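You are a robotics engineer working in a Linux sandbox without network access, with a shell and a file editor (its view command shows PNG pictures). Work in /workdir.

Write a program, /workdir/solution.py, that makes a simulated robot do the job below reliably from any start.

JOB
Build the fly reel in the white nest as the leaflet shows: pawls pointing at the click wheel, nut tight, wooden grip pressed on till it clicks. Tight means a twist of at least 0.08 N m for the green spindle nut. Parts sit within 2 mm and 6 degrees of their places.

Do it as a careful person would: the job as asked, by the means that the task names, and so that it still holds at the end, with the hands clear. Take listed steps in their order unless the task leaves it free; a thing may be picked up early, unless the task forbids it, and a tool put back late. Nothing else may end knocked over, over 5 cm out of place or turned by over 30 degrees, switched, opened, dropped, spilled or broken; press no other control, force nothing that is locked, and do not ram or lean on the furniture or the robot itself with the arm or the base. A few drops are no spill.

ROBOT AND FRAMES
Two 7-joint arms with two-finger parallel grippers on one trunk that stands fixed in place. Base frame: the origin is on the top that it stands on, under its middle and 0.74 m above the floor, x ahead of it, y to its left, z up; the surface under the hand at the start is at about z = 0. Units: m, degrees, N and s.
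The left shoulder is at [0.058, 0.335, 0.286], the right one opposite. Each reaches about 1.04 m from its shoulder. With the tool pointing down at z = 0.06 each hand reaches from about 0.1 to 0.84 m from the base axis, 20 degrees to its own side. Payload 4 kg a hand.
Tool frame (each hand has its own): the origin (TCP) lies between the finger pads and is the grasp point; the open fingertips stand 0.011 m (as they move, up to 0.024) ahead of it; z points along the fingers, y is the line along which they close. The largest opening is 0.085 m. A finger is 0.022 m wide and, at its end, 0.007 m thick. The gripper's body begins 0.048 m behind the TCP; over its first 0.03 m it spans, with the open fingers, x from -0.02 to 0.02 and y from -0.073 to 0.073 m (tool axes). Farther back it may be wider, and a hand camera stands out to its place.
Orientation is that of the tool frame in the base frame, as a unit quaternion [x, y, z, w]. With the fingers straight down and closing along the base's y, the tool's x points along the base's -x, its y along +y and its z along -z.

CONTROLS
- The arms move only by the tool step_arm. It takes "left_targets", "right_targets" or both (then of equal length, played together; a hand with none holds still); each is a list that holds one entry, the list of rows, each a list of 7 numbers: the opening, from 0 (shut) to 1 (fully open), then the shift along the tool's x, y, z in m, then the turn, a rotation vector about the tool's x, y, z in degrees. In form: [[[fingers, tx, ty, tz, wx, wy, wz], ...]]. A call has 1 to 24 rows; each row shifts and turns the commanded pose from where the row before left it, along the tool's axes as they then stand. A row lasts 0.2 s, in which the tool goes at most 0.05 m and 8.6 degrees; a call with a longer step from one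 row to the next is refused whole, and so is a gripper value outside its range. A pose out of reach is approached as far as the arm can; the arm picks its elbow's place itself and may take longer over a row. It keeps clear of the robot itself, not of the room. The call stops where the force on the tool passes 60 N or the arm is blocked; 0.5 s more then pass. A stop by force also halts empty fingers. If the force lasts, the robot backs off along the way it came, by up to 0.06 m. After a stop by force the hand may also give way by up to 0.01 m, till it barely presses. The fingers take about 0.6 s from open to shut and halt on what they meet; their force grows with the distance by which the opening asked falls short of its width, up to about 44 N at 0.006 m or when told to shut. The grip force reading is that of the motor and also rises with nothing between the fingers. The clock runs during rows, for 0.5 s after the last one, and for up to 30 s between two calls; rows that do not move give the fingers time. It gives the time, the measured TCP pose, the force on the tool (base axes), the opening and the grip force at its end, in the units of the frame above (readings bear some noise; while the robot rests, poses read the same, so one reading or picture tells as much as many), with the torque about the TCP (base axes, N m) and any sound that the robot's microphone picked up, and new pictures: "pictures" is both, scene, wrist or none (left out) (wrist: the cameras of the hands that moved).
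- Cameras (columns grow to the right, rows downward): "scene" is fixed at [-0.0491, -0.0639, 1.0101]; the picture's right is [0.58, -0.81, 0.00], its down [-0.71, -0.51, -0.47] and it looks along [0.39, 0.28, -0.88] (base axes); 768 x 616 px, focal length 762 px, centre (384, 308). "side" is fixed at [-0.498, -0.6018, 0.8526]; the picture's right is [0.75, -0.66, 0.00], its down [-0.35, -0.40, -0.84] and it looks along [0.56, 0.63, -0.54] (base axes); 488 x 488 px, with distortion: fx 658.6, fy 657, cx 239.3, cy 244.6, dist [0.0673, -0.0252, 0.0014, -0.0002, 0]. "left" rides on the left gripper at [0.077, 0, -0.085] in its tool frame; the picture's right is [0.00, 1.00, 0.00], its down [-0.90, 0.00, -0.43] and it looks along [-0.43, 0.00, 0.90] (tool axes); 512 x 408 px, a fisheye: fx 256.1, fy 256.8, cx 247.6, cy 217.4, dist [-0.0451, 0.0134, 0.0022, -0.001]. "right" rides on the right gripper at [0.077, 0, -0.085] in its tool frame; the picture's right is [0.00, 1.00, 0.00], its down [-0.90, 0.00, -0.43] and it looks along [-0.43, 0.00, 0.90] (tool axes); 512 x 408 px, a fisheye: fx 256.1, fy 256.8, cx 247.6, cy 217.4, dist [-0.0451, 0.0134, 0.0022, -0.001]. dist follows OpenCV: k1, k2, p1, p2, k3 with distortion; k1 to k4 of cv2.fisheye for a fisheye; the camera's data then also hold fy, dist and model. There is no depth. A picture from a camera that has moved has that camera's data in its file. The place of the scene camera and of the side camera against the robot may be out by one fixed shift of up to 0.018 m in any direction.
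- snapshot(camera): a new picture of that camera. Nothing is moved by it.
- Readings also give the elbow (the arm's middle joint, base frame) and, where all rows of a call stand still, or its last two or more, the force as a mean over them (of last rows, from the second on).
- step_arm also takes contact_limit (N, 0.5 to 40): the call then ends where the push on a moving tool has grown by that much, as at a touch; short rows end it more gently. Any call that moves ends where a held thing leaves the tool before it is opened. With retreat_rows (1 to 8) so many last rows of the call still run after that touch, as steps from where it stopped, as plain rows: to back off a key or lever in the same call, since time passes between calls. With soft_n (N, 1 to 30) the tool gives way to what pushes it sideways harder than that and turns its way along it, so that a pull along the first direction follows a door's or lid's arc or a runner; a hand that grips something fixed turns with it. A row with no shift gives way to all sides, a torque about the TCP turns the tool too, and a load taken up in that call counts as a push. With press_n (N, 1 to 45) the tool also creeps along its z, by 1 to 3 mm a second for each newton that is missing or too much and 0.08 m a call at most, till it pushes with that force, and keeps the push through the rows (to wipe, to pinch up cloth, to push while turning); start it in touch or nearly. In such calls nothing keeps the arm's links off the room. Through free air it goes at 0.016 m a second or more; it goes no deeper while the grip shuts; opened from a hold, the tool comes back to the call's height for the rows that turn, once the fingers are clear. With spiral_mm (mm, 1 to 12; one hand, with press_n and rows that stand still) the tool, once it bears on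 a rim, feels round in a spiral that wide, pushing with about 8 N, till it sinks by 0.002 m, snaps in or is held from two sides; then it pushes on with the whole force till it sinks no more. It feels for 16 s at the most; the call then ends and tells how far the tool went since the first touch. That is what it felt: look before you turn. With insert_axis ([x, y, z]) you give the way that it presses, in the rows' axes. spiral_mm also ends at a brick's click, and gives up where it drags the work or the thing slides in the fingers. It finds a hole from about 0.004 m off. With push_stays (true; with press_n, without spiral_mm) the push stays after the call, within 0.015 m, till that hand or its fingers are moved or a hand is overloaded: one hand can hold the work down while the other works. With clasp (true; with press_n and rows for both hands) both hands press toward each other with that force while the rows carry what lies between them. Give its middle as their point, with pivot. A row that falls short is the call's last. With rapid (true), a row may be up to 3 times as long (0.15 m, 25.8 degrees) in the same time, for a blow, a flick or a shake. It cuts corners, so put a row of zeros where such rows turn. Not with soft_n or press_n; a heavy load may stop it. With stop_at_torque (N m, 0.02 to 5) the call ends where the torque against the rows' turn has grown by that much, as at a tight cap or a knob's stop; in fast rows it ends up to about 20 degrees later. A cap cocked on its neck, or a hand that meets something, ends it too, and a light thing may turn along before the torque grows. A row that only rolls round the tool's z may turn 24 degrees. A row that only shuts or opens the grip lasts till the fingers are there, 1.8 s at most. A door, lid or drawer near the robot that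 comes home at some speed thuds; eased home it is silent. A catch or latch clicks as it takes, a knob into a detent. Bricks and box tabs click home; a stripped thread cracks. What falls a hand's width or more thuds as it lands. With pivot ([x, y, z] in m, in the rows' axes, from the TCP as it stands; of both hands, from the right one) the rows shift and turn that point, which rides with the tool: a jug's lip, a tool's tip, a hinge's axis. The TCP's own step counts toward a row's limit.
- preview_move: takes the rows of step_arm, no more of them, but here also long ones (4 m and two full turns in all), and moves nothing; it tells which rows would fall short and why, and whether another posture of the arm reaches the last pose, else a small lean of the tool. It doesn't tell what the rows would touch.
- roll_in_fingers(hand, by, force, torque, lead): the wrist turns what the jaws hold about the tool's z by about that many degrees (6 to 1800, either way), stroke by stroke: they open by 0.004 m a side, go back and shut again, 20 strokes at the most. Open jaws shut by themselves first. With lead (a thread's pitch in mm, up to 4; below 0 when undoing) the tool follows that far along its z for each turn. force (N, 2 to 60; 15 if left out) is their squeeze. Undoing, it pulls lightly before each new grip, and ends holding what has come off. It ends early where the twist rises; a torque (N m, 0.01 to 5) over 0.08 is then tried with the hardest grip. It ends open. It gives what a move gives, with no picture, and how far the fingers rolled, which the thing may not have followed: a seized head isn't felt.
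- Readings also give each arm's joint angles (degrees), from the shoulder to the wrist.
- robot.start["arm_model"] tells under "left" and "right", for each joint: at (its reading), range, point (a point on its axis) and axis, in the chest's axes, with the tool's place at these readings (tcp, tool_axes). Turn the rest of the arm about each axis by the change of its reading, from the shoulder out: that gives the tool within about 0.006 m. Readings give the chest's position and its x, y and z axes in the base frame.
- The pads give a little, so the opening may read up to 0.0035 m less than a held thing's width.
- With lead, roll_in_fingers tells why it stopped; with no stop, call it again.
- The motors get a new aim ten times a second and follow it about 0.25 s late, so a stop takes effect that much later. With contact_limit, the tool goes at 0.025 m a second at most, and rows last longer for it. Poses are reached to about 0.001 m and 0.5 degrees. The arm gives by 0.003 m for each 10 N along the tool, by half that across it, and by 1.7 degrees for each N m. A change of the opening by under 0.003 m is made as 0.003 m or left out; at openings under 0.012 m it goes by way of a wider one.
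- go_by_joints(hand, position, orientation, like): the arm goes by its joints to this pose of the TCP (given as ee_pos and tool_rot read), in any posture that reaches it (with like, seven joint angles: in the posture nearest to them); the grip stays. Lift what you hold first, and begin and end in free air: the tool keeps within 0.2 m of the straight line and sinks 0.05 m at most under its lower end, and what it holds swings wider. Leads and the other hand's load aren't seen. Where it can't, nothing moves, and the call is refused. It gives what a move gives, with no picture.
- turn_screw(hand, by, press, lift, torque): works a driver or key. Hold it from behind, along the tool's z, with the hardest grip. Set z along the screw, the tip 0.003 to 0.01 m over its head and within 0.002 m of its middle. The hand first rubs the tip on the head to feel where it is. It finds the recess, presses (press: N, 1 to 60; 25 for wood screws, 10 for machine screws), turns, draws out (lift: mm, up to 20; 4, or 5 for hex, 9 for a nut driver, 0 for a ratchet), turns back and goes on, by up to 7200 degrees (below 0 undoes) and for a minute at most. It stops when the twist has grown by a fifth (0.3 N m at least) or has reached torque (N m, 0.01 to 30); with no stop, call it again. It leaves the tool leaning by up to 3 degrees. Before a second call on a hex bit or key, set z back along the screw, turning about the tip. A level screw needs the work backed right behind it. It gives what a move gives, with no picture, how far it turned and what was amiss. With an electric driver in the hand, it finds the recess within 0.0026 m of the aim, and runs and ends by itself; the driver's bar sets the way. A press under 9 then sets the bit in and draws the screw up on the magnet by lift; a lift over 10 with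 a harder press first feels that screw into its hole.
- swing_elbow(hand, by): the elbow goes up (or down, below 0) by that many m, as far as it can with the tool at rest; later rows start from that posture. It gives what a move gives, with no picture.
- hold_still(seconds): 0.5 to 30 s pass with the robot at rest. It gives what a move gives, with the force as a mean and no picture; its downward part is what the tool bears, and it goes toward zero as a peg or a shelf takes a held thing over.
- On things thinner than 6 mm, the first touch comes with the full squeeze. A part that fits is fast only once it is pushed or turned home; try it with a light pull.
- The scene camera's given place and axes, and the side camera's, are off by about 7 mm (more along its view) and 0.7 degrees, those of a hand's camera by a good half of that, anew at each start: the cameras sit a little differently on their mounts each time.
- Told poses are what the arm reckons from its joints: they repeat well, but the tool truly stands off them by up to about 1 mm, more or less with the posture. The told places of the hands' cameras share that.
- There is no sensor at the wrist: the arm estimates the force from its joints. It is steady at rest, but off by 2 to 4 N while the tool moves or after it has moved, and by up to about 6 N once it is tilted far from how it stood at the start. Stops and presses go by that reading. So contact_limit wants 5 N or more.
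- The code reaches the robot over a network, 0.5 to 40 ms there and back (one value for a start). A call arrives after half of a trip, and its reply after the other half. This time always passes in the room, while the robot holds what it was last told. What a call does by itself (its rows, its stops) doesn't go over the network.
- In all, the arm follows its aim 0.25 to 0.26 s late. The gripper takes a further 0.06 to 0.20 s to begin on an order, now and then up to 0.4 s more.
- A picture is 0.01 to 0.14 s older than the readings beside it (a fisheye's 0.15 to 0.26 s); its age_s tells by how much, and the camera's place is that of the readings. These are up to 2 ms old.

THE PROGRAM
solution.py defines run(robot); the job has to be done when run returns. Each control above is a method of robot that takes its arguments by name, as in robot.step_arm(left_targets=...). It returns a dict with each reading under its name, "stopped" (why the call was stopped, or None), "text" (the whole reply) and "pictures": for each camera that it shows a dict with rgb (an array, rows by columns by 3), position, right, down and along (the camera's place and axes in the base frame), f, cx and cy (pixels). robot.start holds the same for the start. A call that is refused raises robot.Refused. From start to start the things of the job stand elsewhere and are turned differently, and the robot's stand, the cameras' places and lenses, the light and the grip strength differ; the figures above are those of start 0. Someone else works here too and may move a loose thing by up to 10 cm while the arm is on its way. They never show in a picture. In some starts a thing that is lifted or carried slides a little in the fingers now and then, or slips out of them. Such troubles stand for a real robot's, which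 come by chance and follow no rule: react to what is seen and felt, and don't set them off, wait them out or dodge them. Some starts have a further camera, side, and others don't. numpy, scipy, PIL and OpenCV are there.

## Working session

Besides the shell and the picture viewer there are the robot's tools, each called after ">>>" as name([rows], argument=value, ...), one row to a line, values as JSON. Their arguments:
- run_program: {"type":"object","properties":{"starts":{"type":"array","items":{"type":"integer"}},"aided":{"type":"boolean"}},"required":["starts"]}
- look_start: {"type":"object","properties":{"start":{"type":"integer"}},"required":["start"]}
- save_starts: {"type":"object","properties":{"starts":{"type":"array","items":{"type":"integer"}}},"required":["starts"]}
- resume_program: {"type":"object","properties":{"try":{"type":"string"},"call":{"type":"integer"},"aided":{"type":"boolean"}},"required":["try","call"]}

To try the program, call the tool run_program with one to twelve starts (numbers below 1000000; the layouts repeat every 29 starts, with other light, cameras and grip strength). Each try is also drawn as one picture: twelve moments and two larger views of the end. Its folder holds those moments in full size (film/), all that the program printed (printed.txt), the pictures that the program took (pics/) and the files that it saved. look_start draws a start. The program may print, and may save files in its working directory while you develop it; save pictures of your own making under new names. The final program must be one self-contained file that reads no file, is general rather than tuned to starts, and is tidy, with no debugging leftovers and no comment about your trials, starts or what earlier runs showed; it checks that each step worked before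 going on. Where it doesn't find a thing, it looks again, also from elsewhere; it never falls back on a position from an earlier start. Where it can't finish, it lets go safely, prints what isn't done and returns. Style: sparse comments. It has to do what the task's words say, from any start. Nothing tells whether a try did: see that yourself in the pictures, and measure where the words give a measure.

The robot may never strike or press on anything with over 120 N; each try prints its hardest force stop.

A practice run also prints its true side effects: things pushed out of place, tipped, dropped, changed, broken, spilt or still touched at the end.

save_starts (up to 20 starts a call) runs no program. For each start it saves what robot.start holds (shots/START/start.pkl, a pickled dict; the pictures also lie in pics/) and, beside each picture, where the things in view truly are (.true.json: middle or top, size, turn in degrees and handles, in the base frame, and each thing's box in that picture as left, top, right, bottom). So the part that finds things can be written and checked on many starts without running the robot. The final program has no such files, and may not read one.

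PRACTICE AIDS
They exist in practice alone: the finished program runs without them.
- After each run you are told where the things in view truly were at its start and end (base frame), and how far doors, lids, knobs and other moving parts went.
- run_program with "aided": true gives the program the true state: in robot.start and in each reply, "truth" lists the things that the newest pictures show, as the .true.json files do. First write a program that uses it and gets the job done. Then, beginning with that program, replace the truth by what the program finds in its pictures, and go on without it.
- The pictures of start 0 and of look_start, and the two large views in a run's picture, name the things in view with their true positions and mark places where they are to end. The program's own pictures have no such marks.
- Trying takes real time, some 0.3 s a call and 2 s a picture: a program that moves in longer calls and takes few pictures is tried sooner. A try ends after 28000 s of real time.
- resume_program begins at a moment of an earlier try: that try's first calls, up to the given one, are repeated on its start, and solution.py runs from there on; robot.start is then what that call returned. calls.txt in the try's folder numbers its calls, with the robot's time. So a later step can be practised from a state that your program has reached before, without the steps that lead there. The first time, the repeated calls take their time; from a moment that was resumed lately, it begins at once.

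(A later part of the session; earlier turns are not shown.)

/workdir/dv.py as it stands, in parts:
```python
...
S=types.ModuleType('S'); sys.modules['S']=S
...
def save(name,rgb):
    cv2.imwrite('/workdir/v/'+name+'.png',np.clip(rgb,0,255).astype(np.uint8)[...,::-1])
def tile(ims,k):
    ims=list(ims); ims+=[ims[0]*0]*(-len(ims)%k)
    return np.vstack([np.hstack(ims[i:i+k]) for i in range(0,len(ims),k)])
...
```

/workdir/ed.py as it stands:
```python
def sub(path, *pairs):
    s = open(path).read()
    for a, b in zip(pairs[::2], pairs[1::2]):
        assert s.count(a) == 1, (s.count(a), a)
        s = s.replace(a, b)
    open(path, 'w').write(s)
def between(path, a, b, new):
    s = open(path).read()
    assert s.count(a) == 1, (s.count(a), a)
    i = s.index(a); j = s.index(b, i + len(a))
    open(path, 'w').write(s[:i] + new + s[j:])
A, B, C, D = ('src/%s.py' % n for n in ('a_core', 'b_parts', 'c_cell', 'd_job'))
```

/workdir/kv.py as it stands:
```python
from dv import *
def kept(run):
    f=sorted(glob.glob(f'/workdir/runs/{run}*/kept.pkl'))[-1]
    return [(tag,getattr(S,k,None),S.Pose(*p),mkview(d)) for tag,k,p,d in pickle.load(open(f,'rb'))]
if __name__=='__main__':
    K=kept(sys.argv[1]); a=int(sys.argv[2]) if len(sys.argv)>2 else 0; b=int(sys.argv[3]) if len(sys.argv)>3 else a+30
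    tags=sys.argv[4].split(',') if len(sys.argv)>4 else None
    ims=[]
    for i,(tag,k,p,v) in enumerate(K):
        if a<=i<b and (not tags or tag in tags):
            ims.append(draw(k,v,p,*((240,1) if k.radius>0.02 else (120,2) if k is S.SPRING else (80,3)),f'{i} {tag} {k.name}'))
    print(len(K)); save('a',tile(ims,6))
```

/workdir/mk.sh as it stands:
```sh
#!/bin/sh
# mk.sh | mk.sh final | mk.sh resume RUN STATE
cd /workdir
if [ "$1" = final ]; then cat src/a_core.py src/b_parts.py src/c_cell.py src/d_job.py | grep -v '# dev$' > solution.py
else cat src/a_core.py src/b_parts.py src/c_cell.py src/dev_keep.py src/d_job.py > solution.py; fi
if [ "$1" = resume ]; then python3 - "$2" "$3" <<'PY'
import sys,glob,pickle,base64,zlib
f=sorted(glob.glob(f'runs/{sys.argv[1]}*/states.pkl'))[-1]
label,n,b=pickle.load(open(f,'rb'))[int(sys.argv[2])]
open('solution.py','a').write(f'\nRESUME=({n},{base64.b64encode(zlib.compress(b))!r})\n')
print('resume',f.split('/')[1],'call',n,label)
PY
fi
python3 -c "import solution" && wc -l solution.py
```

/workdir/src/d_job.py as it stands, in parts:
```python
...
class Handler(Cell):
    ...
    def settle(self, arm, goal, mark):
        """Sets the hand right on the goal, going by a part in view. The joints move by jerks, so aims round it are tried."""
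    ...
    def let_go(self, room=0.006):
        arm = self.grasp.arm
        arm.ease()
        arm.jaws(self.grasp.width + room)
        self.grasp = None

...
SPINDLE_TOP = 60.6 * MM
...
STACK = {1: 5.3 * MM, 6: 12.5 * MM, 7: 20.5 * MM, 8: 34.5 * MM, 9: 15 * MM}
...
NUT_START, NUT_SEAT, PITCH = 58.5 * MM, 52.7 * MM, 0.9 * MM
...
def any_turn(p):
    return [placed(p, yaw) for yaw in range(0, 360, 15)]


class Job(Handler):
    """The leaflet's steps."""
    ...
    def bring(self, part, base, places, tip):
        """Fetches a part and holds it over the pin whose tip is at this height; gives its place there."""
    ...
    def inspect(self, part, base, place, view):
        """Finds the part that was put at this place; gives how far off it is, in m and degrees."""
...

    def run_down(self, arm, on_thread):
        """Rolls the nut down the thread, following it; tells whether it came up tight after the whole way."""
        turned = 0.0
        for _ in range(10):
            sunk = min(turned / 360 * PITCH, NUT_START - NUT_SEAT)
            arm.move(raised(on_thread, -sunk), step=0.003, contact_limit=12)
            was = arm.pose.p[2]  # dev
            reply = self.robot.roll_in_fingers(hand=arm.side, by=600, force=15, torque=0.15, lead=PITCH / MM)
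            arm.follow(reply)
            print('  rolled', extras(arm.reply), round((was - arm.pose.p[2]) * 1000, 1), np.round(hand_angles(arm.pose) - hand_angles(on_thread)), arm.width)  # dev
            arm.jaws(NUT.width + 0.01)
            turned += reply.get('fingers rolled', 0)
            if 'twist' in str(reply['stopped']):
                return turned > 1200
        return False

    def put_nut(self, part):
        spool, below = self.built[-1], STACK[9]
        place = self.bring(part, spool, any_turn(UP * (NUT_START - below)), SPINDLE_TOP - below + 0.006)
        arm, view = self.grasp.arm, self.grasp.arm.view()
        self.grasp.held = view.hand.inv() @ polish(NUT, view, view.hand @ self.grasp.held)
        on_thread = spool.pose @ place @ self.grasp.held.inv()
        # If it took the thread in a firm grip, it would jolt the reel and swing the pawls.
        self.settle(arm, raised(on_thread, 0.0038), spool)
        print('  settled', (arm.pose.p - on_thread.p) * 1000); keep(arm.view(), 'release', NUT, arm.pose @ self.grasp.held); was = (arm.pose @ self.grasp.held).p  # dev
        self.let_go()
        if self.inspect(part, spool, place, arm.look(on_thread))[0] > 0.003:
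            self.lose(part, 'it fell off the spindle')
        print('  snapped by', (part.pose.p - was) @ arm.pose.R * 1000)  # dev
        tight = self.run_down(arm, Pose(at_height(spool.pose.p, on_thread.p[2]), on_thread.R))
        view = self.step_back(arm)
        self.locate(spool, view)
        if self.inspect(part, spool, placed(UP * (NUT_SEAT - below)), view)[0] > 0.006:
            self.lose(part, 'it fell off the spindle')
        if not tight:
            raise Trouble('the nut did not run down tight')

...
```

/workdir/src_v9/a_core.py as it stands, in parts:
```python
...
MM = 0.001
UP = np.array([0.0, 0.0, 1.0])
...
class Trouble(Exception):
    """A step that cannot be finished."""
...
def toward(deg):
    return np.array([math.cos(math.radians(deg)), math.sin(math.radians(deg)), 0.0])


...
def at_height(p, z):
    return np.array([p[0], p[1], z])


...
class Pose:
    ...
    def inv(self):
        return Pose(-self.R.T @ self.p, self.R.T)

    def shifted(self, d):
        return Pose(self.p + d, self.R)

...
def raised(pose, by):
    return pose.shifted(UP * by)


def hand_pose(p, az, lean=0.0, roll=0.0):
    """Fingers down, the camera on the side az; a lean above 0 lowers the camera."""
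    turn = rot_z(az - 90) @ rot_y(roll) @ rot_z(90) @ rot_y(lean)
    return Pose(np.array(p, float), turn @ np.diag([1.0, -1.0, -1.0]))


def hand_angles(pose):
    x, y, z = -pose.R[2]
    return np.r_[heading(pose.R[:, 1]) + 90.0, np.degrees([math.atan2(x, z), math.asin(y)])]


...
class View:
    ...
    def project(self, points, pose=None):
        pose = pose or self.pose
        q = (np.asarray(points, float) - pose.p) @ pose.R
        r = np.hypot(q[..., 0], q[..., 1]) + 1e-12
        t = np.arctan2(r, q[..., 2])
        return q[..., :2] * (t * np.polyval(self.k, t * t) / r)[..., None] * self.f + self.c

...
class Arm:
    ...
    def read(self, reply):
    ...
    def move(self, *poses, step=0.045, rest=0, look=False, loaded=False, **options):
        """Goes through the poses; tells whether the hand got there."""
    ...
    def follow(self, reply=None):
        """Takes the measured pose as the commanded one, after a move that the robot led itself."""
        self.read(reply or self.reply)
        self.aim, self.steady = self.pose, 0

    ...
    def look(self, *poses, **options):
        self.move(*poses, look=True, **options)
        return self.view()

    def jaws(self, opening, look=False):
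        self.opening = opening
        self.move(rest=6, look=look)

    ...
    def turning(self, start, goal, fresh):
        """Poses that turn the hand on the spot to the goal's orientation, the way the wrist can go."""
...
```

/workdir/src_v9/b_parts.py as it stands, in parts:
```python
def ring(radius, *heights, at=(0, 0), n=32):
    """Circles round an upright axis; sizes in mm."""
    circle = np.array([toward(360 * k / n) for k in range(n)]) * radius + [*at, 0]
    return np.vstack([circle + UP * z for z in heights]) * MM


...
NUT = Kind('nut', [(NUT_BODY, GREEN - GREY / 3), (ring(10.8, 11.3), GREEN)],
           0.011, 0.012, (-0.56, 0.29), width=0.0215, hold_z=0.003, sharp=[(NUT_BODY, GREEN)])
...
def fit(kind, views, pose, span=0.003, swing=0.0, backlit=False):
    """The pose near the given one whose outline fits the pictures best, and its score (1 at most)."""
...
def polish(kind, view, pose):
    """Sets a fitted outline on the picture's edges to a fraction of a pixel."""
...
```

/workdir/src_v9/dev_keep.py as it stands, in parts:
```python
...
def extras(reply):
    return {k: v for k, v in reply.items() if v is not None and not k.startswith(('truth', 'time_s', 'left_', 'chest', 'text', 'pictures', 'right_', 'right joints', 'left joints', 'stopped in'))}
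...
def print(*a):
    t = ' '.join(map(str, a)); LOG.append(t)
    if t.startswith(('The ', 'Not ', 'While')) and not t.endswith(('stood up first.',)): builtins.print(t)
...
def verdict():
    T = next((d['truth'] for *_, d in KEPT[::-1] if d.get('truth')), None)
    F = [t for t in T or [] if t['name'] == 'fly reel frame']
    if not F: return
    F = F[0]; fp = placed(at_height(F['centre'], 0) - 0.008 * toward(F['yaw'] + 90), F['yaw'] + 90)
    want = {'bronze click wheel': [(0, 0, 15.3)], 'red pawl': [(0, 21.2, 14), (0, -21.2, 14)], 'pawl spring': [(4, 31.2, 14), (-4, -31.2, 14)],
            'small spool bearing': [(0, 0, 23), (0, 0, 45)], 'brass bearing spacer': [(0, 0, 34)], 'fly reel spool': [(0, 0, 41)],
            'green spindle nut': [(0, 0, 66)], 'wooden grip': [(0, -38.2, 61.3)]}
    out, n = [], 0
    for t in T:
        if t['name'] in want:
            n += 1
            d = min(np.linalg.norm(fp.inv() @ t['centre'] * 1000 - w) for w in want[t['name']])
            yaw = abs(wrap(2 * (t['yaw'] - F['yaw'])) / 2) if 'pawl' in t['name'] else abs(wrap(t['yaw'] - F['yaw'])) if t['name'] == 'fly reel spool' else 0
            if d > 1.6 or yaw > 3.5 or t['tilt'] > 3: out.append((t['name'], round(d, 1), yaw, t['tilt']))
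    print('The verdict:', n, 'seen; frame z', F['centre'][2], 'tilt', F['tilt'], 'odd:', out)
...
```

View /workdir/v/a.png

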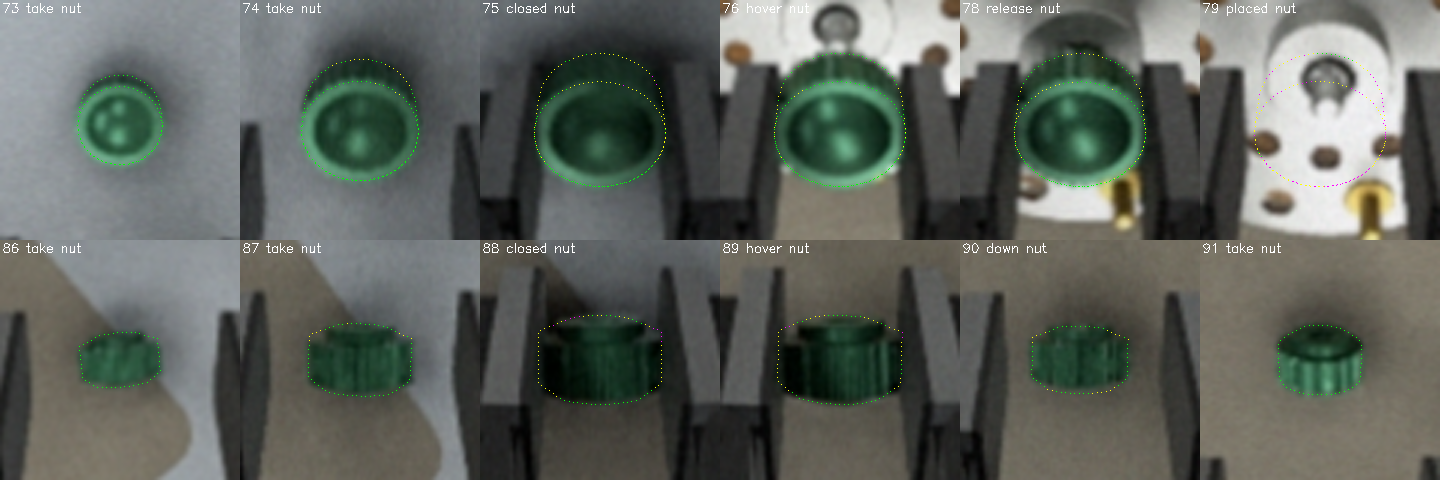

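```bash
cd /workdir && cat > t1.py <<'E'
from kv import *
import re
for f in sorted(glob.glob('runs/08[1-8]_start*/kept.pkl')+glob.glob('runs/07[5-9]_start*/kept.pkl')):
    run=f.split('/')[1]
    K=kept(run)
    L=open(f.replace('kept.pkl','log.txt')).read()
    sn=re.findall(r'snapped by (.*)',L)
    for i,(tag,k,p,v) in enumerate(K):
        if tag=='release' and v.truth:
            T={t['name']:np.array(t['centre']) for t in v.truth}
            n=T['green spindle nut']; s=T['fly reel spool']
            nxt=K[i+1][3].truth; n2=[np.array(t['centre']) for t in nxt if t['name']=='green spindle nut']
            print(run,np.round((n-s)*1000,2),np.round((n2[0]-n)*1000,1) if n2 else None,round(S.hand_angles(v.hand)[0]),sn)
E
python3 t1.py
```

```text
081_start116 [ 1.  0. 34.] [-1.  0. -3.] 156 ['[ 0.49 -0.15  3.55]']
081_start117 [ 1.  0. 34.] [-1.  0. -3.] 13 ['[0.05 0.5  3.51]']
081_start118 [ 1.  0. 34.] [ 0.  0. -3.] 89 ['[ 0.48 -0.23  3.41]']
081_start119 [ 1.  0. 34.] [-1.  0. -3.] 230 ['[0.61 0.19 3.02]']
081_start120 [ 0.  0. 34.] [ 0. -1. -3.] 183 ['[-0.31 -0.64  3.02]']
081_start121 [ 0.  1. 34.] [ 0. -1. -3.] 35 ['[-0.02  0.12  2.97]']
081_start122 [ 0.  1. 34.] [ 0. -1. -3.] 63 ['[0.36 0.72 3.42]']
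081_start123 [ 0.  0. 35.] [ 0.  0. -4.] 179 ['[ 0.18 -0.05  3.92]']
081_start124 [ 0.  0. 35.] [ 0.  0. -4.] -47 ['[ 0.14 -0.27  4.86]']
081_start125 [-1.  0. 35.] [ 0.  0. -4.] -54 ['[ 0.22 -0.24  4.18]']
081_start126 [ 0.  0. 34.] [ 0.  0. -3.] 27 ['[ 0.32 -0.04  3.14]']
081_start127 [ 0.  0. 35.] [ 0.  0. -4.] 16 ['[0.19 0.45 3.73]']
082_start117 [ 1.  0. 34.] [-1. -1. -3.] 16 ['[-0.72  0.55  2.99]']
083_start117 [ 1. -1. 35.] [-1.  1. -4.] 14 ['[-0.12 -0.2   5.02]']
084_start128 [ 0. -1. 35.] [ 0.  1. -4.] 120 ['[0.08 0.44 3.74]']
084_start129 [ 1.  0. 35.] [-1. -1. -4.] 11 ['[-0.2  -0.15  4.49]']
084_start130 [ 0.  0. 35.] [ 0.  0. -4.] -70 ['[-0.44  0.57  4.5 ]']
084_start131 [ 0.  1. 34.] [ 0. -1. -4.] -14 ['[-0.02 -0.1   3.8 ]']
084_start132 [ 0.  0. 35.] [ 0.  0. -4.] 24 ['[ 0.24 -0.02  3.83]']
084_start133 [ 0.  0. 35.] [ 0. -1. -4.] -9 ['[0.46 0.18 3.31]']
084_start134 [ 0.  0. 34.] [ 0.  0. -3.] 62 ['[ 0.47 -0.24  3.61]']
084_start135 [ 1.  0. 34.] [ 0.  0. -3.] 183 ['[ 0.46 -0.25  3.41]']
084_start136 [ 0.  0. 35.] [ 0.  0. -4.] 7 ['[0.29 0.24 4.45]']
084_start137 [ 0.  0. 35.] [ 0.  0. -4.] 87 ['[ 0.8  -0.05  3.6 ]']
084_start138 [ 0.  0. 35.] [ 0.  0. -4.] 68 ['[-0.7  -0.03  3.72]']
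084_start139 [ 0.  0. 35.] [ 0.  0. -4.] 13 ['[0.14 0.56 4.25]']
088_start140 [ 1.  0. 35.] [-1.  0. -4.] 71 ['[ 0.07 -0.44  4.24]']
088_start141 [-1.  1. 34.] [ 0. -1. -4.] 14 ['[-0.21  0.33  3.9 ]']
088_start142 [ 0. -1. 35.] [ 0.  0. -4.] 160 ['[-0.18 -0.12  3.97]']
088_start143 [ 0.  0. 36.] [ 0.  0. -5.] 14 ['[ 0.33 -0.15  4.64]']
088_start144 [ 0.  1. 35.] [-1. -1. -4.] 52 ['[-0.01 -0.02  4.13]']
088_start145 [ 0.  0. 34.] [ 0.  0. -4.] 206 ['[-0.12  0.12  4.28]']
088_start146 [ 0.  0. 35.] [ 0.  0. -4.] -67 ['[-0.01  0.41  4.02]']
088_start147 [ 1.  0. 35.] [-1.  0. -4.] 160 ['[ 0.44 -0.23  3.93]']
088_start148 [ 0.  0. 35.] [ 0. -1. -4.] 237 ['[ 0.05 -0.49  3.97]']
088_start149 [ 1.  0. 35.] [-1. -1. -4.] 195 ['[0.6  0.06 4.28]']
088_start150 [-1.  1. 35.] [ 1. -1. -4.] 46 ['[-0.08  0.44  4.09]']
088_start151 [ 0.  0. 34.] [ 115. -238.  -64.] 71 ['[ 0.29 -0.03  3.92]']
088_start151 [ 0.  0. 35.] [-1.  0. -4.] -20 ['[ 0.29 -0.03  3.92]']
```

```bash
cd /workdir && cat > solution.py <<'E'
import numpy as np
def show(r):
    print(r['time_s'],r['right_grip_width'],r['right_ee_pos'],[(t['centre'],t['tilt']) for t in r.get('truth') or [] if t['name']=='green spindle nut'],r.get('heard'),r['stopped'])
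def run(robot):
    show(robot.start)
    for k in range(3):
        show(robot.step_arm(right_targets=[[[0.0275/0.085,0,0,0,0,0,0]]],pictures='wrist'))
E
sed -n 268,282p runs/088_start151/calls.txt
```

```text
268 565.4 s preview_move
269 565.4 s preview_move
270 568.1 s step_arm
271 571.5 s step_arm
272 573.2 s step_arm
273 575.2 s step_arm
274 576.1 s step_arm
275 579.7 s step_arm
276 581.5 s step_arm
277 582.6 s step_arm
278 584.6 s step_arm
279 585.7 s step_arm
280 585.8 s preview_move
281 591.3 s step_arm
282 592.4 s step_arm
```

>>> resume_program(try="088_start151", call=278, aided=true)

```text
start 151: the program ran to its end; ended at 582 s after 3 calls; force stops 0; side effects: none; picture: runs/090_start151/film.png
truly, at the start (base frame, m): fly reel frame middle [0.434, 0.241, 0.031], turned 169.0 degrees; bronze click wheel middle [0.238, 0.081, 0.004], turned -158.0 degrees; red pawl middle [0.176, -0.047, 0.004], turned 148.0 degrees; pawl spring middle [0.106, 0.184, 0.004], turned 42.0 degrees; small spool bearing middle [0.268, 0.235, 0.004], turned -120.0 degrees; red pawl middle [0.107, -0.155, 0.004], turned -14.0 degrees; pawl spring middle [0.324, -0.028, 0.004], turned 76.0 degrees; small spool bearing middle [0.155, 0.128, 0.004], turned 10.0 degrees; brass bearing spacer middle [0.458, -0.037, 0.007], turned 96.0 degrees; fly reel spool middle [0.344, -0.123, 0.02], turned -34.0 degrees; green spindle nut middle [0.126, 0.078, 0.007], turned -169.0 degrees; wooden grip middle [0.242, 0.158, 0.007], turned 13.0 degrees; fly reel leaflet middle [0.614, 0.054, 0.133], turned -94.0 degrees; knurled rotor nut middle [0.357, -0.274, 0.007], turned -94.0 degrees; rusty bearing middle [0.287, -0.269, 0.006], turned -94.0 degrees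; winged drag nut middle [0.403, -0.327, 0.01], turned -94.0 degrees
truly, at the end (base frame, m): fly reel frame middle [0.349, 0.072, 0.037], turned -94.0 degrees; bronze click wheel middle [0.341, 0.073, 0.016], turned -146.0 degrees; red pawl middle [0.342, 0.094, 0.014], turned 87.0 degrees; pawl spring middle [0.165, 0.255, 0.004], turned 27.0 degrees; small spool bearing middle [0.268, 0.235, 0.004], turned -120.0 degrees; red pawl middle [0.34, 0.052, 0.014], turned -94.0 degrees; pawl spring middle [0.347, 0.104, 0.014], turned 87.0 degrees; small spool bearing middle [0.341, 0.073, 0.023], turned -9.0 degrees; brass bearing spacer middle [0.341, 0.073, 0.034], turned 121.0 degrees; fly reel spool middle [0.343, -0.123, 0.02], turned -34.0 degrees; green spindle nut middle [0.126, 0.078, 0.007], turned -169.0 degrees; wooden grip middle [0.242, 0.158, 0.007], turned 13.0 degrees; fly reel leaflet middle [0.614, 0.054, 0.133], turned -94.0 degrees; gear brush middle [0.161, 0.78, 0.045], turned -94.0 degrees; orange wax stick middle [0.232, 0.795, 0.028], turned -94.0 degrees; green cleaner flask middle [0.165, 0.836, 0.04], turned -94.0 degrees
579.9 0.0281 [0.3433, 0.0734, 0.1161] [([0.126, 0.078, 0.007], 0)] None None
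580.7 0.0281 [0.3433, 0.0734, 0.116] [([0.126, 0.078, 0.007], 0)] None None
581.4 0.0281 [0.3433, 0.0734, 0.116] [([0.126, 0.078, 0.007], 0)] None None
582.2 0.0281 [0.3433, 0.0734, 0.116] [([0.126, 0.078, 0.007], 0)] None None
```

```bash
cd /workdir && python3 - <<'E'
from ed import *
between(D,"    def run_down(self","    def put_nut",'''    def run_down(self, arm, on_thread):
        """Rolls the nut down the thread, following it; tells whether it came up tight after the whole way."""
        turned = 0.0
        for _ in range(10):
            sunk = min(turned / 360 * PITCH, NUT_START - NUT_SEAT)
            arm.move(hand_pose(on_thread - sunk * UP, hand_angles(arm.aim)[0]), step=0.003, contact_limit=12)
            was = arm.pose  # dev
            reply = self.robot.roll_in_fingers(hand=arm.side, by=600, force=15, torque=0.15, lead=PITCH / MM)
            arm.follow(reply)
            print('  rolled', extras(arm.reply), (arm.pose.p - was.p) * 1000, np.round(hand_angles(arm.pose)), arm.width, np.round(arm.joints))  # dev
            arm.jaws(NUT.width + 0.01)
            turned += reply.get('fingers rolled', 0)
            if any(word in str(reply['stopped']) for word in ('twist', 'nothing')):
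                return 'twist' in reply['stopped'] and turned > 1200
        return False

''')
sub(D,"self.run_down(arm, Pose(at_height(spool.pose.p, on_thread.p[2]), on_thread.R))","self.run_down(arm, at_height(spool.pose.p, on_thread.p[2]))")
E
./mk.sh resume 088_start145 14; cat >> solution.py <<'E'

def put_nut(self, part):
    spool, below = self.built[-1], STACK[9]
    place = self.bring(part, spool, any_turn(UP * (NUT_START - below)), SPINDLE_TOP - below + 0.006)
    arm = self.grasp.arm; grasp = self.grasp
    rng = np.random.default_rng(1)
    T = lambda v, n: [t for t in v.truth if t['name'] == n]
    for r, z in [(0.6,3.2),(0.6,3.1),(0.8,3.2),(0.8,4.0),(1.0,3.3),(1.0,4.2),(1.2,3.3),(1.2,4.2),(1.5,3.3),(1.5,4.2),(1.9,3.3),(1.9,4.2),(2.4,3.3),(2.4,4.2)]:
        view = arm.view()
        grasp.held = view.hand.inv() @ polish(NUT, view, fit(NUT,[view],view.hand @ grasp.held,0.003)[0])
        on_thread = Pose(spool.pose @ place.p - arm.aim.R @ grasp.held.p, arm.aim.R)
        d = toward(rng.uniform(0, 360)) * r * MM
        self.settle(arm, raised(on_thread, z * MM).shifted(d), spool)
        v0 = arm.view(); was = (arm.pose @ grasp.held).p
        self.grasp = grasp; self.let_go()
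        v1 = arm.look(on_thread)
        off = self.inspect(part, spool, place, v1)[0]
        print('The trial', r, z, 'snap', (part.pose.p - was) @ arm.pose.R * 1000, T(v0, 'green spindle nut')[0]['centre'], [(t['centre'], t['tilt']) for t in T(v1, 'green spindle nut')], [t['yaw'] for t in T(v1, 'red pawl')])
        if off > 0.003: raise Trouble('fell')
        arm.jaws(0.0)
        reply = self.robot.roll_in_fingers(hand=arm.side, by=-600, force=15, lead=-PITCH / MM)
        arm.follow(reply); print('The undo', extras(reply), arm.width)
        arm.jaws(0.0)
        arm.move(hand_pose(on_thread.p + 0.012 * UP, hand_angles(arm.pose)[0]), step=0.004)
        arm.move(*arm.turning(arm.aim, on_thread, True), look=True)
    raise Trouble('end')
Job.put_nut = put_nut
E
```

```text
resume 088_start145 call 350 nut
1807 solution.py
```

>>> resume_program(try="088_start145", call=350, aided=true)

```text
start 145: the program ran to its end; ended at 1063 s after 108 calls; force stops 0; side effects: none; picture: runs/091_start145/film.png
truly, at the start (base frame, m): fly reel frame middle [0.329, 0.415, 0.031], turned -99.0 degrees; bronze click wheel middle [0.344, 0.135, 0.004], turned 94.0 degrees; red pawl middle [0.257, 0.149, 0.004], turned -44.0 degrees; pawl spring middle [0.421, 0.249, 0.004], turned 34.0 degrees; small spool bearing middle [0.218, 0.479, 0.004], turned 149.0 degrees; red pawl middle [0.152, -0.003, 0.004], turned 71.0 degrees; pawl spring middle [0.051, 0.146, 0.004], turned -67.0 degrees; small spool bearing middle [0.162, 0.37, 0.004], turned -4.0 degrees; brass bearing spacer middle [0.399, 0.149, 0.007], turned -148.0 degrees; fly reel spool middle [0.403, 0.02, 0.02], turned 77.0 degrees; green spindle nut middle [0.186, 0.21,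 0.007], turned -108.0 degrees; wooden grip middle [0.119, 0.198, 0.007], turned 143.0 degrees; knurled rotor nut middle [0.372, -0.081, 0.007], turned -84.0 degrees; rusty bearing middle [0.303, -0.088, 0.006], turned -84.0 degrees; winged drag nut middle [0.427, -0.125, 0.01], turned -84.0 degrees; bearing retainer middle [0.359, -0.142, 0.005], turned -84.0 degrees
truly, at the end (base frame, m): fly reel frame middle [0.303, 0.259, 0.037], turned -82.0 degrees; bronze click wheel middle [0.296, 0.258, 0.015], turned 102.0 degrees; red pawl middle [0.293, 0.278, 0.014], turned 113.0 degrees; pawl spring middle [0.295, 0.288, 0.014], turned 98.0 degrees; small spool bearing middle [0.295, 0.258, 0.045], turned 123.0 degrees; red pawl middle [0.298, 0.237, 0.014], turned -84.0 degrees; pawl spring middle [0.296, 0.226, 0.014], turned -83.0 degrees; small spool bearing middle [0.295, 0.258, 0.023], turned -23.0 degrees; brass bearing spacer middle [0.296, 0.257, 0.034], turned -125.0 degrees; fly reel spool middle [0.295, 0.258, 0.041], turned -79.0 degrees; green spindle nut middle [0.328, 0.281, 0.056], turned -178.0 degrees; wooden grip middle [0.119, 0.198, 0.007], turned 143.0 degrees; care kit leaflet middle [0.448, 0.838, 0.133], turned -84.0 degrees; care kit case middle [0.196, 0.766, 0.012], turned -84.0 degrees; pink swab carton middle [0.007, 0.789, 0.031], turned -84.0 degrees; orange wax stick middle [0.061, 0.949, 0.028], turned -84.0 degrees
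The trial 0.6 3.2 snap [-0.03 -0.19  3.28] [0.296, 0.259, 0.075] [([0.296, 0.259, 0.072], 0)] [95.0, -85.0]
The undo {'fingers rolled': -591.0, 'strokes': 5} 0.0319
The trial 0.6 3.1 snap [1.43 0.01 3.38] [0.298, 0.258, 0.074] [([0.296, 0.257, 0.072], 0)] [110.0, -83.0]
The undo {'fingers rolled': -600.0, 'strokes': 6} 0.0324
The trial 0.8 3.2 snap [0.02 0.07 4.79] [0.298, 0.259, 0.074] [([0.296, 0.258, 0.072], 0)] [111.0, -87.0]
The undo {'fingers rolled': -600.0, 'strokes': 6} 0.0324
The trial 0.8 4.0 snap [-5.82  1.17  4.86] [0.298, 0.258, 0.074] [([0.328, 0.281, 0.056], 179)] [113.0, -84.0]
Not done: fell. Still to fit: nut, grip
The verdict: 11 seen; frame z 0.037 tilt 0 odd: [('red pawl', np.float64(1.2), 15.0, 0), ('green spindle nut', np.float64(41.4), 0, 179), ('wooden grip', np.float64(190.6), 0, 86)]
```

```bash
cd /workdir && cat > t1.py <<'E'
from kv import *
K=kept('088_start151')
for i in (72,77,78,79):
    tag,k,p,v=K[i]
    print(i,tag,k.name,p.p*1000,[(t['name'][-6:],t['centre'],t['yaw']) for t in v.truth if t['name'] in('fly reel frame','fly reel spool','small spool bearing','green spindle nut','red pawl')])
ims=[]
for i in (76,78,79):
    tag,k,p,v=K[i]
    c=v.project(K[77][2].p+S.UP*0.045)
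    im=cv2.resize(cv2.getRectSubPix(v.rgb,(90,90),tuple(map(float,c))),None,fx=5,fy=5,interpolation=cv2.INTER_CUBIC)
    for q in v.project(K[77][2]@np.vstack([S.ring(11.5,36),S.ring(2,45.6,n=12)])):
        cv2.circle(im,tuple(np.round((q-c+45)*5-0.5).astype(int).tolist()),1,(255,0,0),-1)
    ims.append(im)
save('a',tile(ims,3))
E
python3 t1.py;  sed -n 160,181p runs/088_start151/log.txt | cut -c1-200
```

```text
72 placed spool [340.2477  74.4974  21.    ] [(' frame', [0.348, 0.073, 0.037], -95.0), ('d pawl', [0.342, 0.095, 0.014], 85.0), ('earing', [0.34, 0.074, 0.045], -143.0), ('d pawl', [0.339, 0.053, 0.014], -96.0), ('earing', [0.341, 0.074, 0.023], -10.0), (' spool', [0.34, 0.074, 0.041], -95.0), ('le nut', [0.126, 0.078, 0.007], -169.0)]
77 base spool [340.0878  74.2869  21.    ] [(' frame', [0.348, 0.073, 0.037], -95.0), ('d pawl', [0.342, 0.095, 0.014], 85.0), ('earing', [0.34, 0.074, 0.045], -143.0), ('d pawl', [0.339, 0.053, 0.014], -96.0), ('earing', [0.341, 0.074, 0.023], -10.0), (' spool', [0.34, 0.074, 0.041], -95.0), ('le nut', [0.341, 0.075, 0.092], 171.0)]
78 release nut [339.8263  74.1575  67.6894] [(' frame', [0.348, 0.073, 0.037], -95.0), ('d pawl', [0.342, 0.095, 0.014], 85.0), ('earing', [0.34, 0.074, 0.045], -143.0), ('d pawl', [0.339, 0.053, 0.014], -96.0), ('earing', [0.341, 0.074, 0.023], -10.0), (' spool', [0.34, 0.074, 0.041], -95.0), ('le nut', [0.34, 0.074, 0.075], 171.0)]
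79 placed nut [339.5529  75.141   64.5   ] [(' frame', [0.348, 0.073, 0.037], -95.0), ('d pawl', [0.343, 0.095, 0.014], 85.0), ('earing', [0.341, 0.074, 0.045], -143.0), ('d pawl', [0.339, 0.053, 0.014], -96.0), ('earing', [0.341, 0.074, 0.023], -10.0), (' spool', [0.341, 0.074, 0.041], -95.0), ('le nut', [0.455, -0.164, 0.011], -39.0)]
== state 11 spool call 254
plan spool right [161.  -0.  -0.] [100.  -0.  -0.] [ 0.    0.   50.88] 23 0.3 [ 22.  55. -63.  92.  52.  66.  78.]
  seen [ 0.17 -0.23] 0.0 0.85
  seen [ 0.13 -0.18] 0.2 0.71
  down [-0.55 -0.23 -0.38] False [-1.4  0.2 -1.8]
  closed 0.0236 0.59 [ 0.37 -0.08  0.22] 0.0
  carried 0.0236 0.61 [-0.12 -0.    0.  ] 0.1
  lowered [0.08 0.29 2.45] False [-0.7  0.7  2.4] 
  placed [-0.68  0.09] 0.2 0.83
== state 12 nut call 268
plan nut right [90. -0. -0.] [70. -0. -0.] [ 0.    0.   26.96] 22 0.1 [ 28.  45. -47.  92.  37.  59.  14.]
  seen [-0.15 -0.69] 0.0 0.59
  seen [0. 0.] 0.0 0.48
  down [-0.12 -0.36 -0.56] False [-1.2  1.2 -1.5]
  closed 0.0212 0.31 [-0.5   0.27  0.35] -0.1
  carried 0.0212 0.5 [0.4  0.12 0.  ] -0.0
  base [ 0.22 -0.14] 0.72 0.65
   settle 0 [-0.18 -0.07 -0.71]
  settled [-0.21 -0.14  3.19]
  placed [-0.79  0.63] -12.9 0.03
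The nut once more: it fell off the spindle.
== state 13 nut call 280
```

View /workdir/v/a.png

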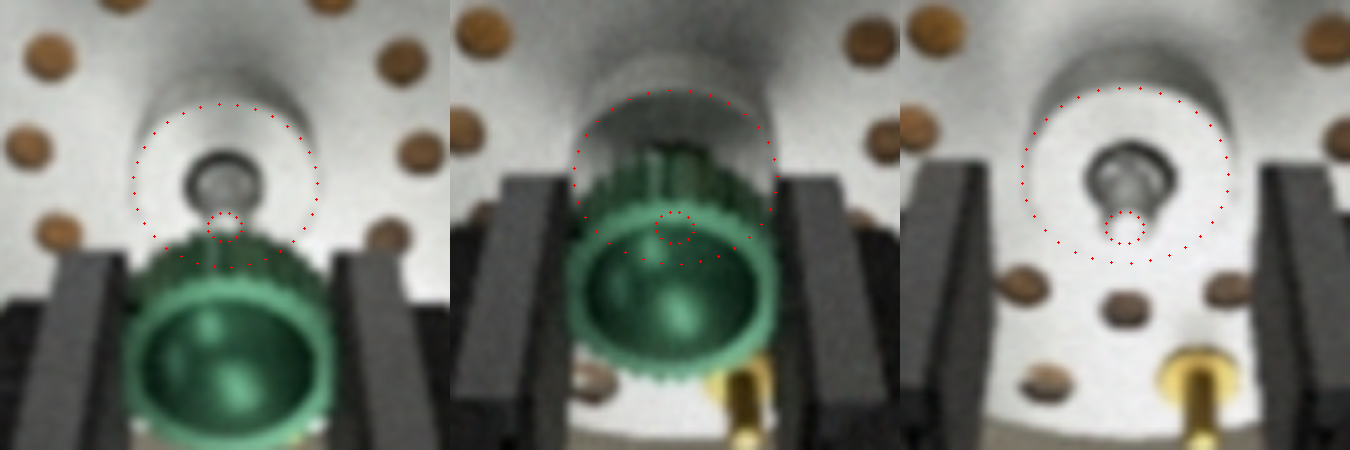

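```bash
cd /workdir && ./mk.sh resume 088_start145 14
```

```text
resume 088_start145 call 350 nut
1807 solution.py
```

>>> resume_program(try="088_start145", call=350, aided=true)

```text
start 145: the program ran to its end; ended at 988 s after 70 calls; force stops 0; side effects: none; picture: runs/092_start145/film.png
truly, at the start (base frame, m): fly reel frame middle [0.329, 0.415, 0.031], turned -99.0 degrees; bronze click wheel middle [0.344, 0.135, 0.004], turned 94.0 degrees; red pawl middle [0.257, 0.149, 0.004], turned -44.0 degrees; pawl spring middle [0.421, 0.249, 0.004], turned 34.0 degrees; small spool bearing middle [0.218, 0.479, 0.004], turned 149.0 degrees; red pawl middle [0.152, -0.003, 0.004], turned 71.0 degrees; pawl spring middle [0.051, 0.146, 0.004], turned -67.0 degrees; small spool bearing middle [0.162, 0.37, 0.004], turned -4.0 degrees; brass bearing spacer middle [0.399, 0.149, 0.007], turned -148.0 degrees; fly reel spool middle [0.403, 0.02, 0.02], turned 77.0 degrees; green spindle nut middle [0.186, 0.21, 0.007], turned -108.0 degrees; wooden grip middle [0.119, 0.198, 0.007], turned 143.0 degrees; knurled rotor nut middle [0.372, -0.081, 0.007], turned -84.0 degrees; rusty bearing middle [0.303, -0.088, 0.006], turned -84.0 degrees; winged drag nut middle [0.427, -0.125, 0.01], turned -84.0 degrees; bearing retainer middle [0.359, -0.142, 0.005], turned -84.0 degrees
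truly, at the end (base frame, m): fly reel frame middle [0.304, 0.26, 0.037], turned -84.0 degrees; fly reel spool middle [0.296, 0.259, 0.042], turned -83.0 degrees; green spindle nut middle [0.296, 0.259, 0.066], turned -117.0 degrees; wooden grip middle [0.3, 0.221, 0.062], turned 124.0 degrees; care kit leaflet middle [0.448, 0.838, 0.133], turned -84.0 degrees; care kit case middle [0.196, 0.766, 0.012], turned -84.0 degrees; pink swab carton middle [0.007, 0.789, 0.031], turned -84.0 degrees; orange wax stick middle [0.061, 0.949, 0.028], turned -84.0 degrees; white oiler middle [0.015, 0.721, 0.04], turned -84.0 degrees; gear brush middle [-0.007, 0.922, 0.045], turned -84.0 degrees; yellow grease jar middle [-0.001, 0.863, 0.021], turned -84.0 degrees; bearing tube middle [0.02, 0.667, 0.029], turned -84.0 degrees; purple disc box middle [0.026, 0.612, 0.022], turned -84.0 degrees; green cleaner flask middle [-0.013, 0.977, 0.04], turned -84.0 degrees
The fly reel is built.
The verdict: 3 seen; frame z 0.037 tilt 0 odd: []
```

```bash
cd /workdir && grep -v 'preview\|push' runs/092_start145/log.txt | cut -c1-220 | head -30
```

```text
== state 0 nut call 350
plan nut right [210.  -0.  -0.] [201.  -0.  -0.] [ 0.   -0.   26.96] 22 0.0 [ 46.  73. -79.  54.  70.  92. 103.]
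  seen [ 1.21 -0.24] 0.0 0.48
  seen [0.25 0.34] 0.0 0.42
  down [ 0.49 -0.27  0.04] False [-0.8 -1.4 -0.3]
  closed 0.0216 0.27 [-0.66  0.25 -0.19] 0.1
  carried 0.0216 0.32 [-0.06 -0.22  0.  ] -0.0
  base [-0.23 -0.99] 0.2 0.55
   settle 3 [-0.02 -0.1   0.5 ]
  settled [ 0.55 -0.1   4.05]
  placed [ 0.07 -0.27] 0.6 0.39
  snapped by [ 0.56 -0.01  4.05]
  rolled {'fingers rolled': 600.0, 'strokes': 4} [-1.  -0.3 -1.1] [-38.  -0.   1.] 0.0319 [  69.   55.    1.   59.   -1.   66. -106.]
  rolled {'fingers rolled': 600.0, 'strokes': 4} [-0.3 -0.5 -1.3] [262.   0.   0.] 0.0319 [  78.   56.   23.   60.  -20.   68. -155.]
  rolled {'fingers rolled': 600.0, 'strokes': 5} [ 0.  -0.3 -0.4] [22.  0.  1.] 0.0319 [ 66.  55.  -3.  59.   2.  66. -47.]
  rolled {'stopped': 'the twist at the wrist rose to the torque asked for', 'fingers rolled': 355.0, 'strokes': 5} [-0.3 -1.4  0.6] [73.  1.  1.] 0.0324 [ 62.  57. -14.  57.  12.  68.  -2.]
  base [ 1.98 -0.6 ] 1.07 0.73
  placed [-0.07  0.22] -4.4 0.5
== state 1 grip call 378
plan grip right [142. -55.  -0.] [120.  31.  -0.] [21.01 -0.   24.19] 15 1.6 [ 62.  55. -14.  54.  12.  73.  -1.]
  seen [0.32 0.46] 0.5 0.63
  seen [ 0.42 -0.45] -0.6 0.53
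  down [-0.35  0.67 -0.09] False [ 0.5 -0.4 -1.8]
  closed 0.0151 0.37 [0.27 0.02 0.2 ] 1.4
  carried 0.0151 0.33 [ 0.9   0.15 -0.  ] 0.4
  lowered [-0.39  0.46  3.76] True [ 0.  -0.1 -0.5] 
  seen [-0.42  0.29] 0.0 0.46
The grip once more: it had to be stood up first.
== state 2 grip call 390
plan grip right [120.  -0.  -0.] [128.  -0.  -0.] [ 0.   0.  36.2] 15 0.0 [ 74.  49. -11.  88.  29.  72.  20.]
```

```bash
cd /workdir && cp -r src src_v10 && ./mk.sh final && python3 - <<'E'
import re,ast,collections
s=open('solution.py').read()
t=ast.parse(s)
c=collections.Counter(re.findall(r'[A-Za-z_]\w*',s))
names=set()
for n in ast.walk(t):
    if isinstance(n,(ast.FunctionDef,ast.ClassDef)): names.add(n.name)
    if isinstance(n,ast.Name) and isinstance(n.ctx,ast.Store): names.add(n.id)
    if isinstance(n,ast.Attribute) and isinstance(n.ctx,ast.Store): names.add(n.attr)
    if isinstance(n,ast.arg): names.add(n.arg)
print('once:',[n for n in names if c[n]<2])
loads={n.attr for n in ast.walk(t) if isinstance(n,ast.Attribute) and isinstance(n.ctx,ast.Load)}
print('attrs never read:',{n.attr for n in ast.walk(t) if isinstance(n,ast.Attribute) and isinstance(n.ctx,ast.Store)}-loads)
for f in ast.walk(t):
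    if isinstance(f,ast.FunctionDef):
        st={n.id for n in ast.walk(f) if isinstance(n,ast.Name) and isinstance(n.ctx,ast.Store)}|{a.arg for a in f.args.args}
        ld={n.id for n in ast.walk(f) if isinstance(n,ast.Name) and isinstance(n.ctx,ast.Load)}
        if st-ld-{'_','self'}: print(f.name,st-ld)
L=s.split('\n')
print(len([l for l in L if len(l)>120]),max(map(len,L)))
for i,l in enumerate(L):
    if len(l)>120: print(i+1,len(l),l.strip()[:70])
print([l.strip() for l in L if 'print(' in l or 'truth' in l or 'dev' in l])
E
```

```text
1691 solution.py
once: ['__matmul__', '__post_init__']
attrs never read: set()
workable {'cost'}
33 135
294 129 """Sets the fingertips for pushing. Asked a little wider, the jaws sta
304 122 """Pushes straight down in steps, the fingertips towards the height to
476 123 (PAWL_PIN[:2] / MM, 1.85, 12), (SPRING_POST[:2] / MM, 1.85, 12), ((15.
496 123 0.006, 0.008, (0.8, 0.08), width=0.012, hold_z=0.0045, hold_back=0.004
654 128 likeness = 1.5 * (band(grey, 0, 4) - band(grey, 11, 14)) * (band(np.li
775 125 return bool(((np.abs(x) < 0.011) & (np.abs(y) > width / 2) & (np.abs(y
799 123 block(range(-160, 70, 10), range(372, 500, 15), [25]), block(range(-30
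819 126 plate = [block(along, [-67, 67], [4]), block([-69, 69], along, [4])] +
821 135 mast = [ring(48, 5, 20, 38, n=40), block(range(-3, 68, 7), range(-28, 
822 127 self.nest, self.fixed, self.around = nest, np.vstack([nest @ np.vstack
825 124 return np.vstack([self.fixed] + [part.pose @ part.kind.bulk for part i
994 122 if other.kind.name == part.kind.name or not {other.kind.name, part.kin
1025 123 for height, azimuths in ((0.22, (180, 140, 220, 90, 270)), (0.15, (120
1110 126 """Holds that are good enough to get a part out of a tight place: lean
1118 125 ways.append(replace(ways[0], width=np.ptp(along), hold_x=x, hold_y=y, 
1123 132 variants = [(hold, x, z) for hold in plain_holds(way) for x in (0, -0.
1124 129 variants += itertools.product(plain_holds(way, LEANS[1:] if small else
1126 125 cost = hold.cost + 200 * abs(x) + 1000 * z + 400 * (0.012 - room) + (w
1150 124 tried = sum(np.linalg.norm(pick.p - old.p) < 0.006 and np.trace(pick.R
1202 121 view = (arm.look(raised(pick, kind.bulk[:, 2].max() - kind.hold_z + 0.
1210 127 if part.kind is not kind or flat(part.pose.p - expected.p) > 0.008 or 
1290 125 """Sets the hand right on the goal, going by a part in view. The joint
1317 126 part.kind, part.pose = (kind, placed(at_height(target @ (UP * part.kin
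1344 128 cost = lambda spot_: (self.awkward(arm, spot_ @ hold, self.grasp.width
1347 123 self.set_down(next((spot_ for spot_ in handy if arm.can_follow(self.ro
1352 122 puts = [(hold.cost + min(self.awkward(arm, target @ hold.pose, hold.wi
1373 121 arm, hold, i = not self.perched(part) and self.plan(part, targets, hol
1390 131 holds = [hold for x in (aside, -aside) for hold in plain_holds(replace
1444 128 base.pose = pose.shifted(0.0007 * toward(hand_angles(view.hand)[0])) i
1517 129 place, high = self.thread(part, frame, [placed(seat, SPOOL_TURN)] if p
1539 122 place, _ = self.thread(part, frame, places, PIN_TOP, self.deeper(part)
1643 130 part = min((part for part in self.parts if part.kind.name == kind.name
1653 127 steps = {FRAME: self.put_frame, PAWL: self.put_on_pin, SPRING: self.pu
["print(f'The {self.side} arm keeps its posture.')", "print(f'The {needed[0].name} once more: {why}.')", "print(f'While putting the part down: {why}.')", "print('The fly reel is built.')", "print(f'Not done: {trouble}. Still to fit:', ', '.join(kind.name for kind in ORDER[len(job.built):]))"]
```

```bash
cd /workdir && for f in src/a_core.py src/b_parts.py src/c_cell.py src/d_job.py; do echo "## $f"; awk 'length>120 && !/# dev$/ {print NR": "$0; n=1; next} n==1 && /^ {13,}/ {print NR"+ "$0} {n=0}' $f; done; sed -n 290,300p src/d_job.py
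```

```text
## src/a_core.py
299:         """Sets the fingertips for pushing. Asked a little wider, the jaws stay put and do not readjust as a load splays them."""
309:         """Pushes straight down in steps, the fingertips towards the height top; gives how far above it they last bore."""
## src/b_parts.py
63:     (PAWL_PIN[:2] / MM, 1.85, 12), (SPRING_POST[:2] / MM, 1.85, 12), ((15.9, -28), 1.2, 10.4), ((15.9, -34.3), 1.2, 10.4))]
83:             0.006, 0.008, (0.8, 0.08), width=0.012, hold_z=0.0045, hold_back=0.004, sides=(165, 180, 150, -25), turns=True,
241:         likeness = 1.5 * (band(grey, 0, 4) - band(grey, 11, 14)) * (band(np.linalg.norm(tint - kind.tint, axis=2), 0, 4) < 0.13)
## src/c_cell.py
25:     return bool(((np.abs(x) < 0.011) & (np.abs(y) > width / 2) & (np.abs(y) < opening / 2) & (z < tip_reach(opening))).any())
49:             block(range(-160, 70, 10), range(372, 500, 15), [25]), block(range(-300, -180, 15), range(365, 500, 15), [45])]
69:         plate = [block(along, [-67, 67], [4]), block([-69, 69], along, [4])] + [ring(3, 12, at=peg, n=6) for peg in PEGS / MM]
71:         mast = [ring(48, 5, 20, 38, n=40), block(range(-3, 68, 7), range(-28, 29, 7), [82, 100]), ring(22, *range(120, 360, 20), n=10)]
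72:         self.nest, self.fixed, self.around = nest, np.vstack([nest @ np.vstack(plate)] + columns + mast), nest @ surroundings()
75:         return np.vstack([self.fixed] + [part.pose @ part.kind.bulk for part in self.parts + self.built if part is not but])
245:                  if other.kind.name == part.kind.name or not {other.kind.name, part.kind.name} & {PAWL.name, SPRING.name}]
277:         for height, azimuths in ((0.22, (180, 140, 220, 90, 270)), (0.15, (120, 240, 60, 300)), (0.17, (0, 300, 60, 240))):
## src/d_job.py
52:     """Holds that are good enough to get a part out of a tight place: leaning, off centre, high, narrow or elsewhere on it."""
60:         ways.append(replace(ways[0], width=np.ptp(along), hold_x=x, hold_y=y, hold_z=0.002, sides=(90 - usual, 270 - usual)))
65:         variants = [(hold, x, z) for hold in plain_holds(way) for x in (0, -0.007, 0.007) for z in {0, max(0, 0.0055 - way.hold_z)}]
66:         variants += itertools.product(plain_holds(way, LEANS[1:] if small else LEANS[1:5]), [0], {0, 0.003 * kind.turns * small})
68:             cost = hold.cost + 200 * abs(x) + 1000 * z + 400 * (0.012 - room) + (way is not ways[0]) + 3 * (way.width > 0.04)
92:             tried = sum(np.linalg.norm(pick.p - old.p) < 0.006 and np.trace(pick.R.T @ old.R) > 2.95 for old in part.failed)
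145:             view = (arm.look(raised(pick, kind.bulk[:, 2].max() - kind.hold_z + 0.008), contact_limit=TOUCH) if near else
146+                     self.travel(arm, overhead(pick, carry_height(kind)), carry_height(kind)))
154:             if part.kind is not kind or flat(part.pose.p - expected.p) > 0.008 or abs(wrap(part.pose.yaw - expected.yaw)) > 20:
155+                 part.haunts.append(Part(kind, expected))
240:         """Sets the hand right on the goal, going by a part in view. The joints move by jerks, so aims round it are tried."""
268:         part.kind, part.pose = (kind, placed(at_height(target @ (UP * part.kind.radius), 0))) if kind else (part.kind, target)
296:         cost = lambda spot_: (self.awkward(arm, spot_ @ hold, self.grasp.width + 0.012, points) + 10 * flat(spot_.p - arm.aim.p)
297+                               + abs(arm.twist(spot_ @ hold) - arm.twist(arm.aim)) / 300)
299:         self.set_down(next((spot_ for spot_ in handy if arm.can_follow(self.route(arm, spot_ @ hold, height))), part.pose))
304:         puts = [(hold.cost + min(self.awkward(arm, target @ hold.pose, hold.width + 0.006, points) for target in targets),
305+                  arm, hold) for arm in self.arms for hold in holds]
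325:         arm, hold, i = not self.perched(part) and self.plan(part, targets, holds, 10) or self.fetch(part, targets, holds)
342:         holds = [hold for x in (aside, -aside) for hold in plain_holds(replace(part.kind, hold_x=x, hold_z=upright.width + 0.002))]
401:             base.pose = pose.shifted(0.0007 * toward(hand_angles(view.hand)[0])) if base.kind is FRAME else pin_side(view, pose)
477:         place, high = self.thread(part, frame, [placed(seat, SPOOL_TURN)] if part.kind is SPOOL else any_turn(seat), SPINDLE_TOP)
499:         place, _ = self.thread(part, frame, places, PIN_TOP, self.deeper(part) + (0.0005 if part.kind is PAWL else 0.002))
610:         part = min((part for part in self.parts if part.kind.name == kind.name), key=lambda part: flat(part.pose.p - self.nest.p))
620:         steps = {FRAME: self.put_frame, PAWL: self.put_on_pin, SPRING: self.put_on_pin, NUT: self.put_nut, GRIP: self.put_grip}
        return [placed(p, yaw) for p in chosen for yaw in range(0, 360, 30)]

    def set_aside(self):
        """Puts the held part down on clear table, or else back where it came from."""
        arm, part, hold = self.grasp.arm, self.grasp.part, self.grasp.held.inv()
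        points, height = self.obstacles(part), carry_height(part.kind)
        cost = lambda spot_: (self.awkward(arm, spot_ @ hold, self.grasp.width + 0.012, points) + 10 * flat(spot_.p - arm.aim.p)
                              + abs(arm.twist(spot_ @ hold) - arm.twist(arm.aim)) / 300)
        handy = [spot_ for spot_ in sorted(self.free_spots(part), key=cost)[:6] if cost(spot_) < 20]
        self.set_down(next((spot_ for spot_ in handy if arm.can_follow(self.route(arm, spot_ @ hold, height))), part.pose))
```

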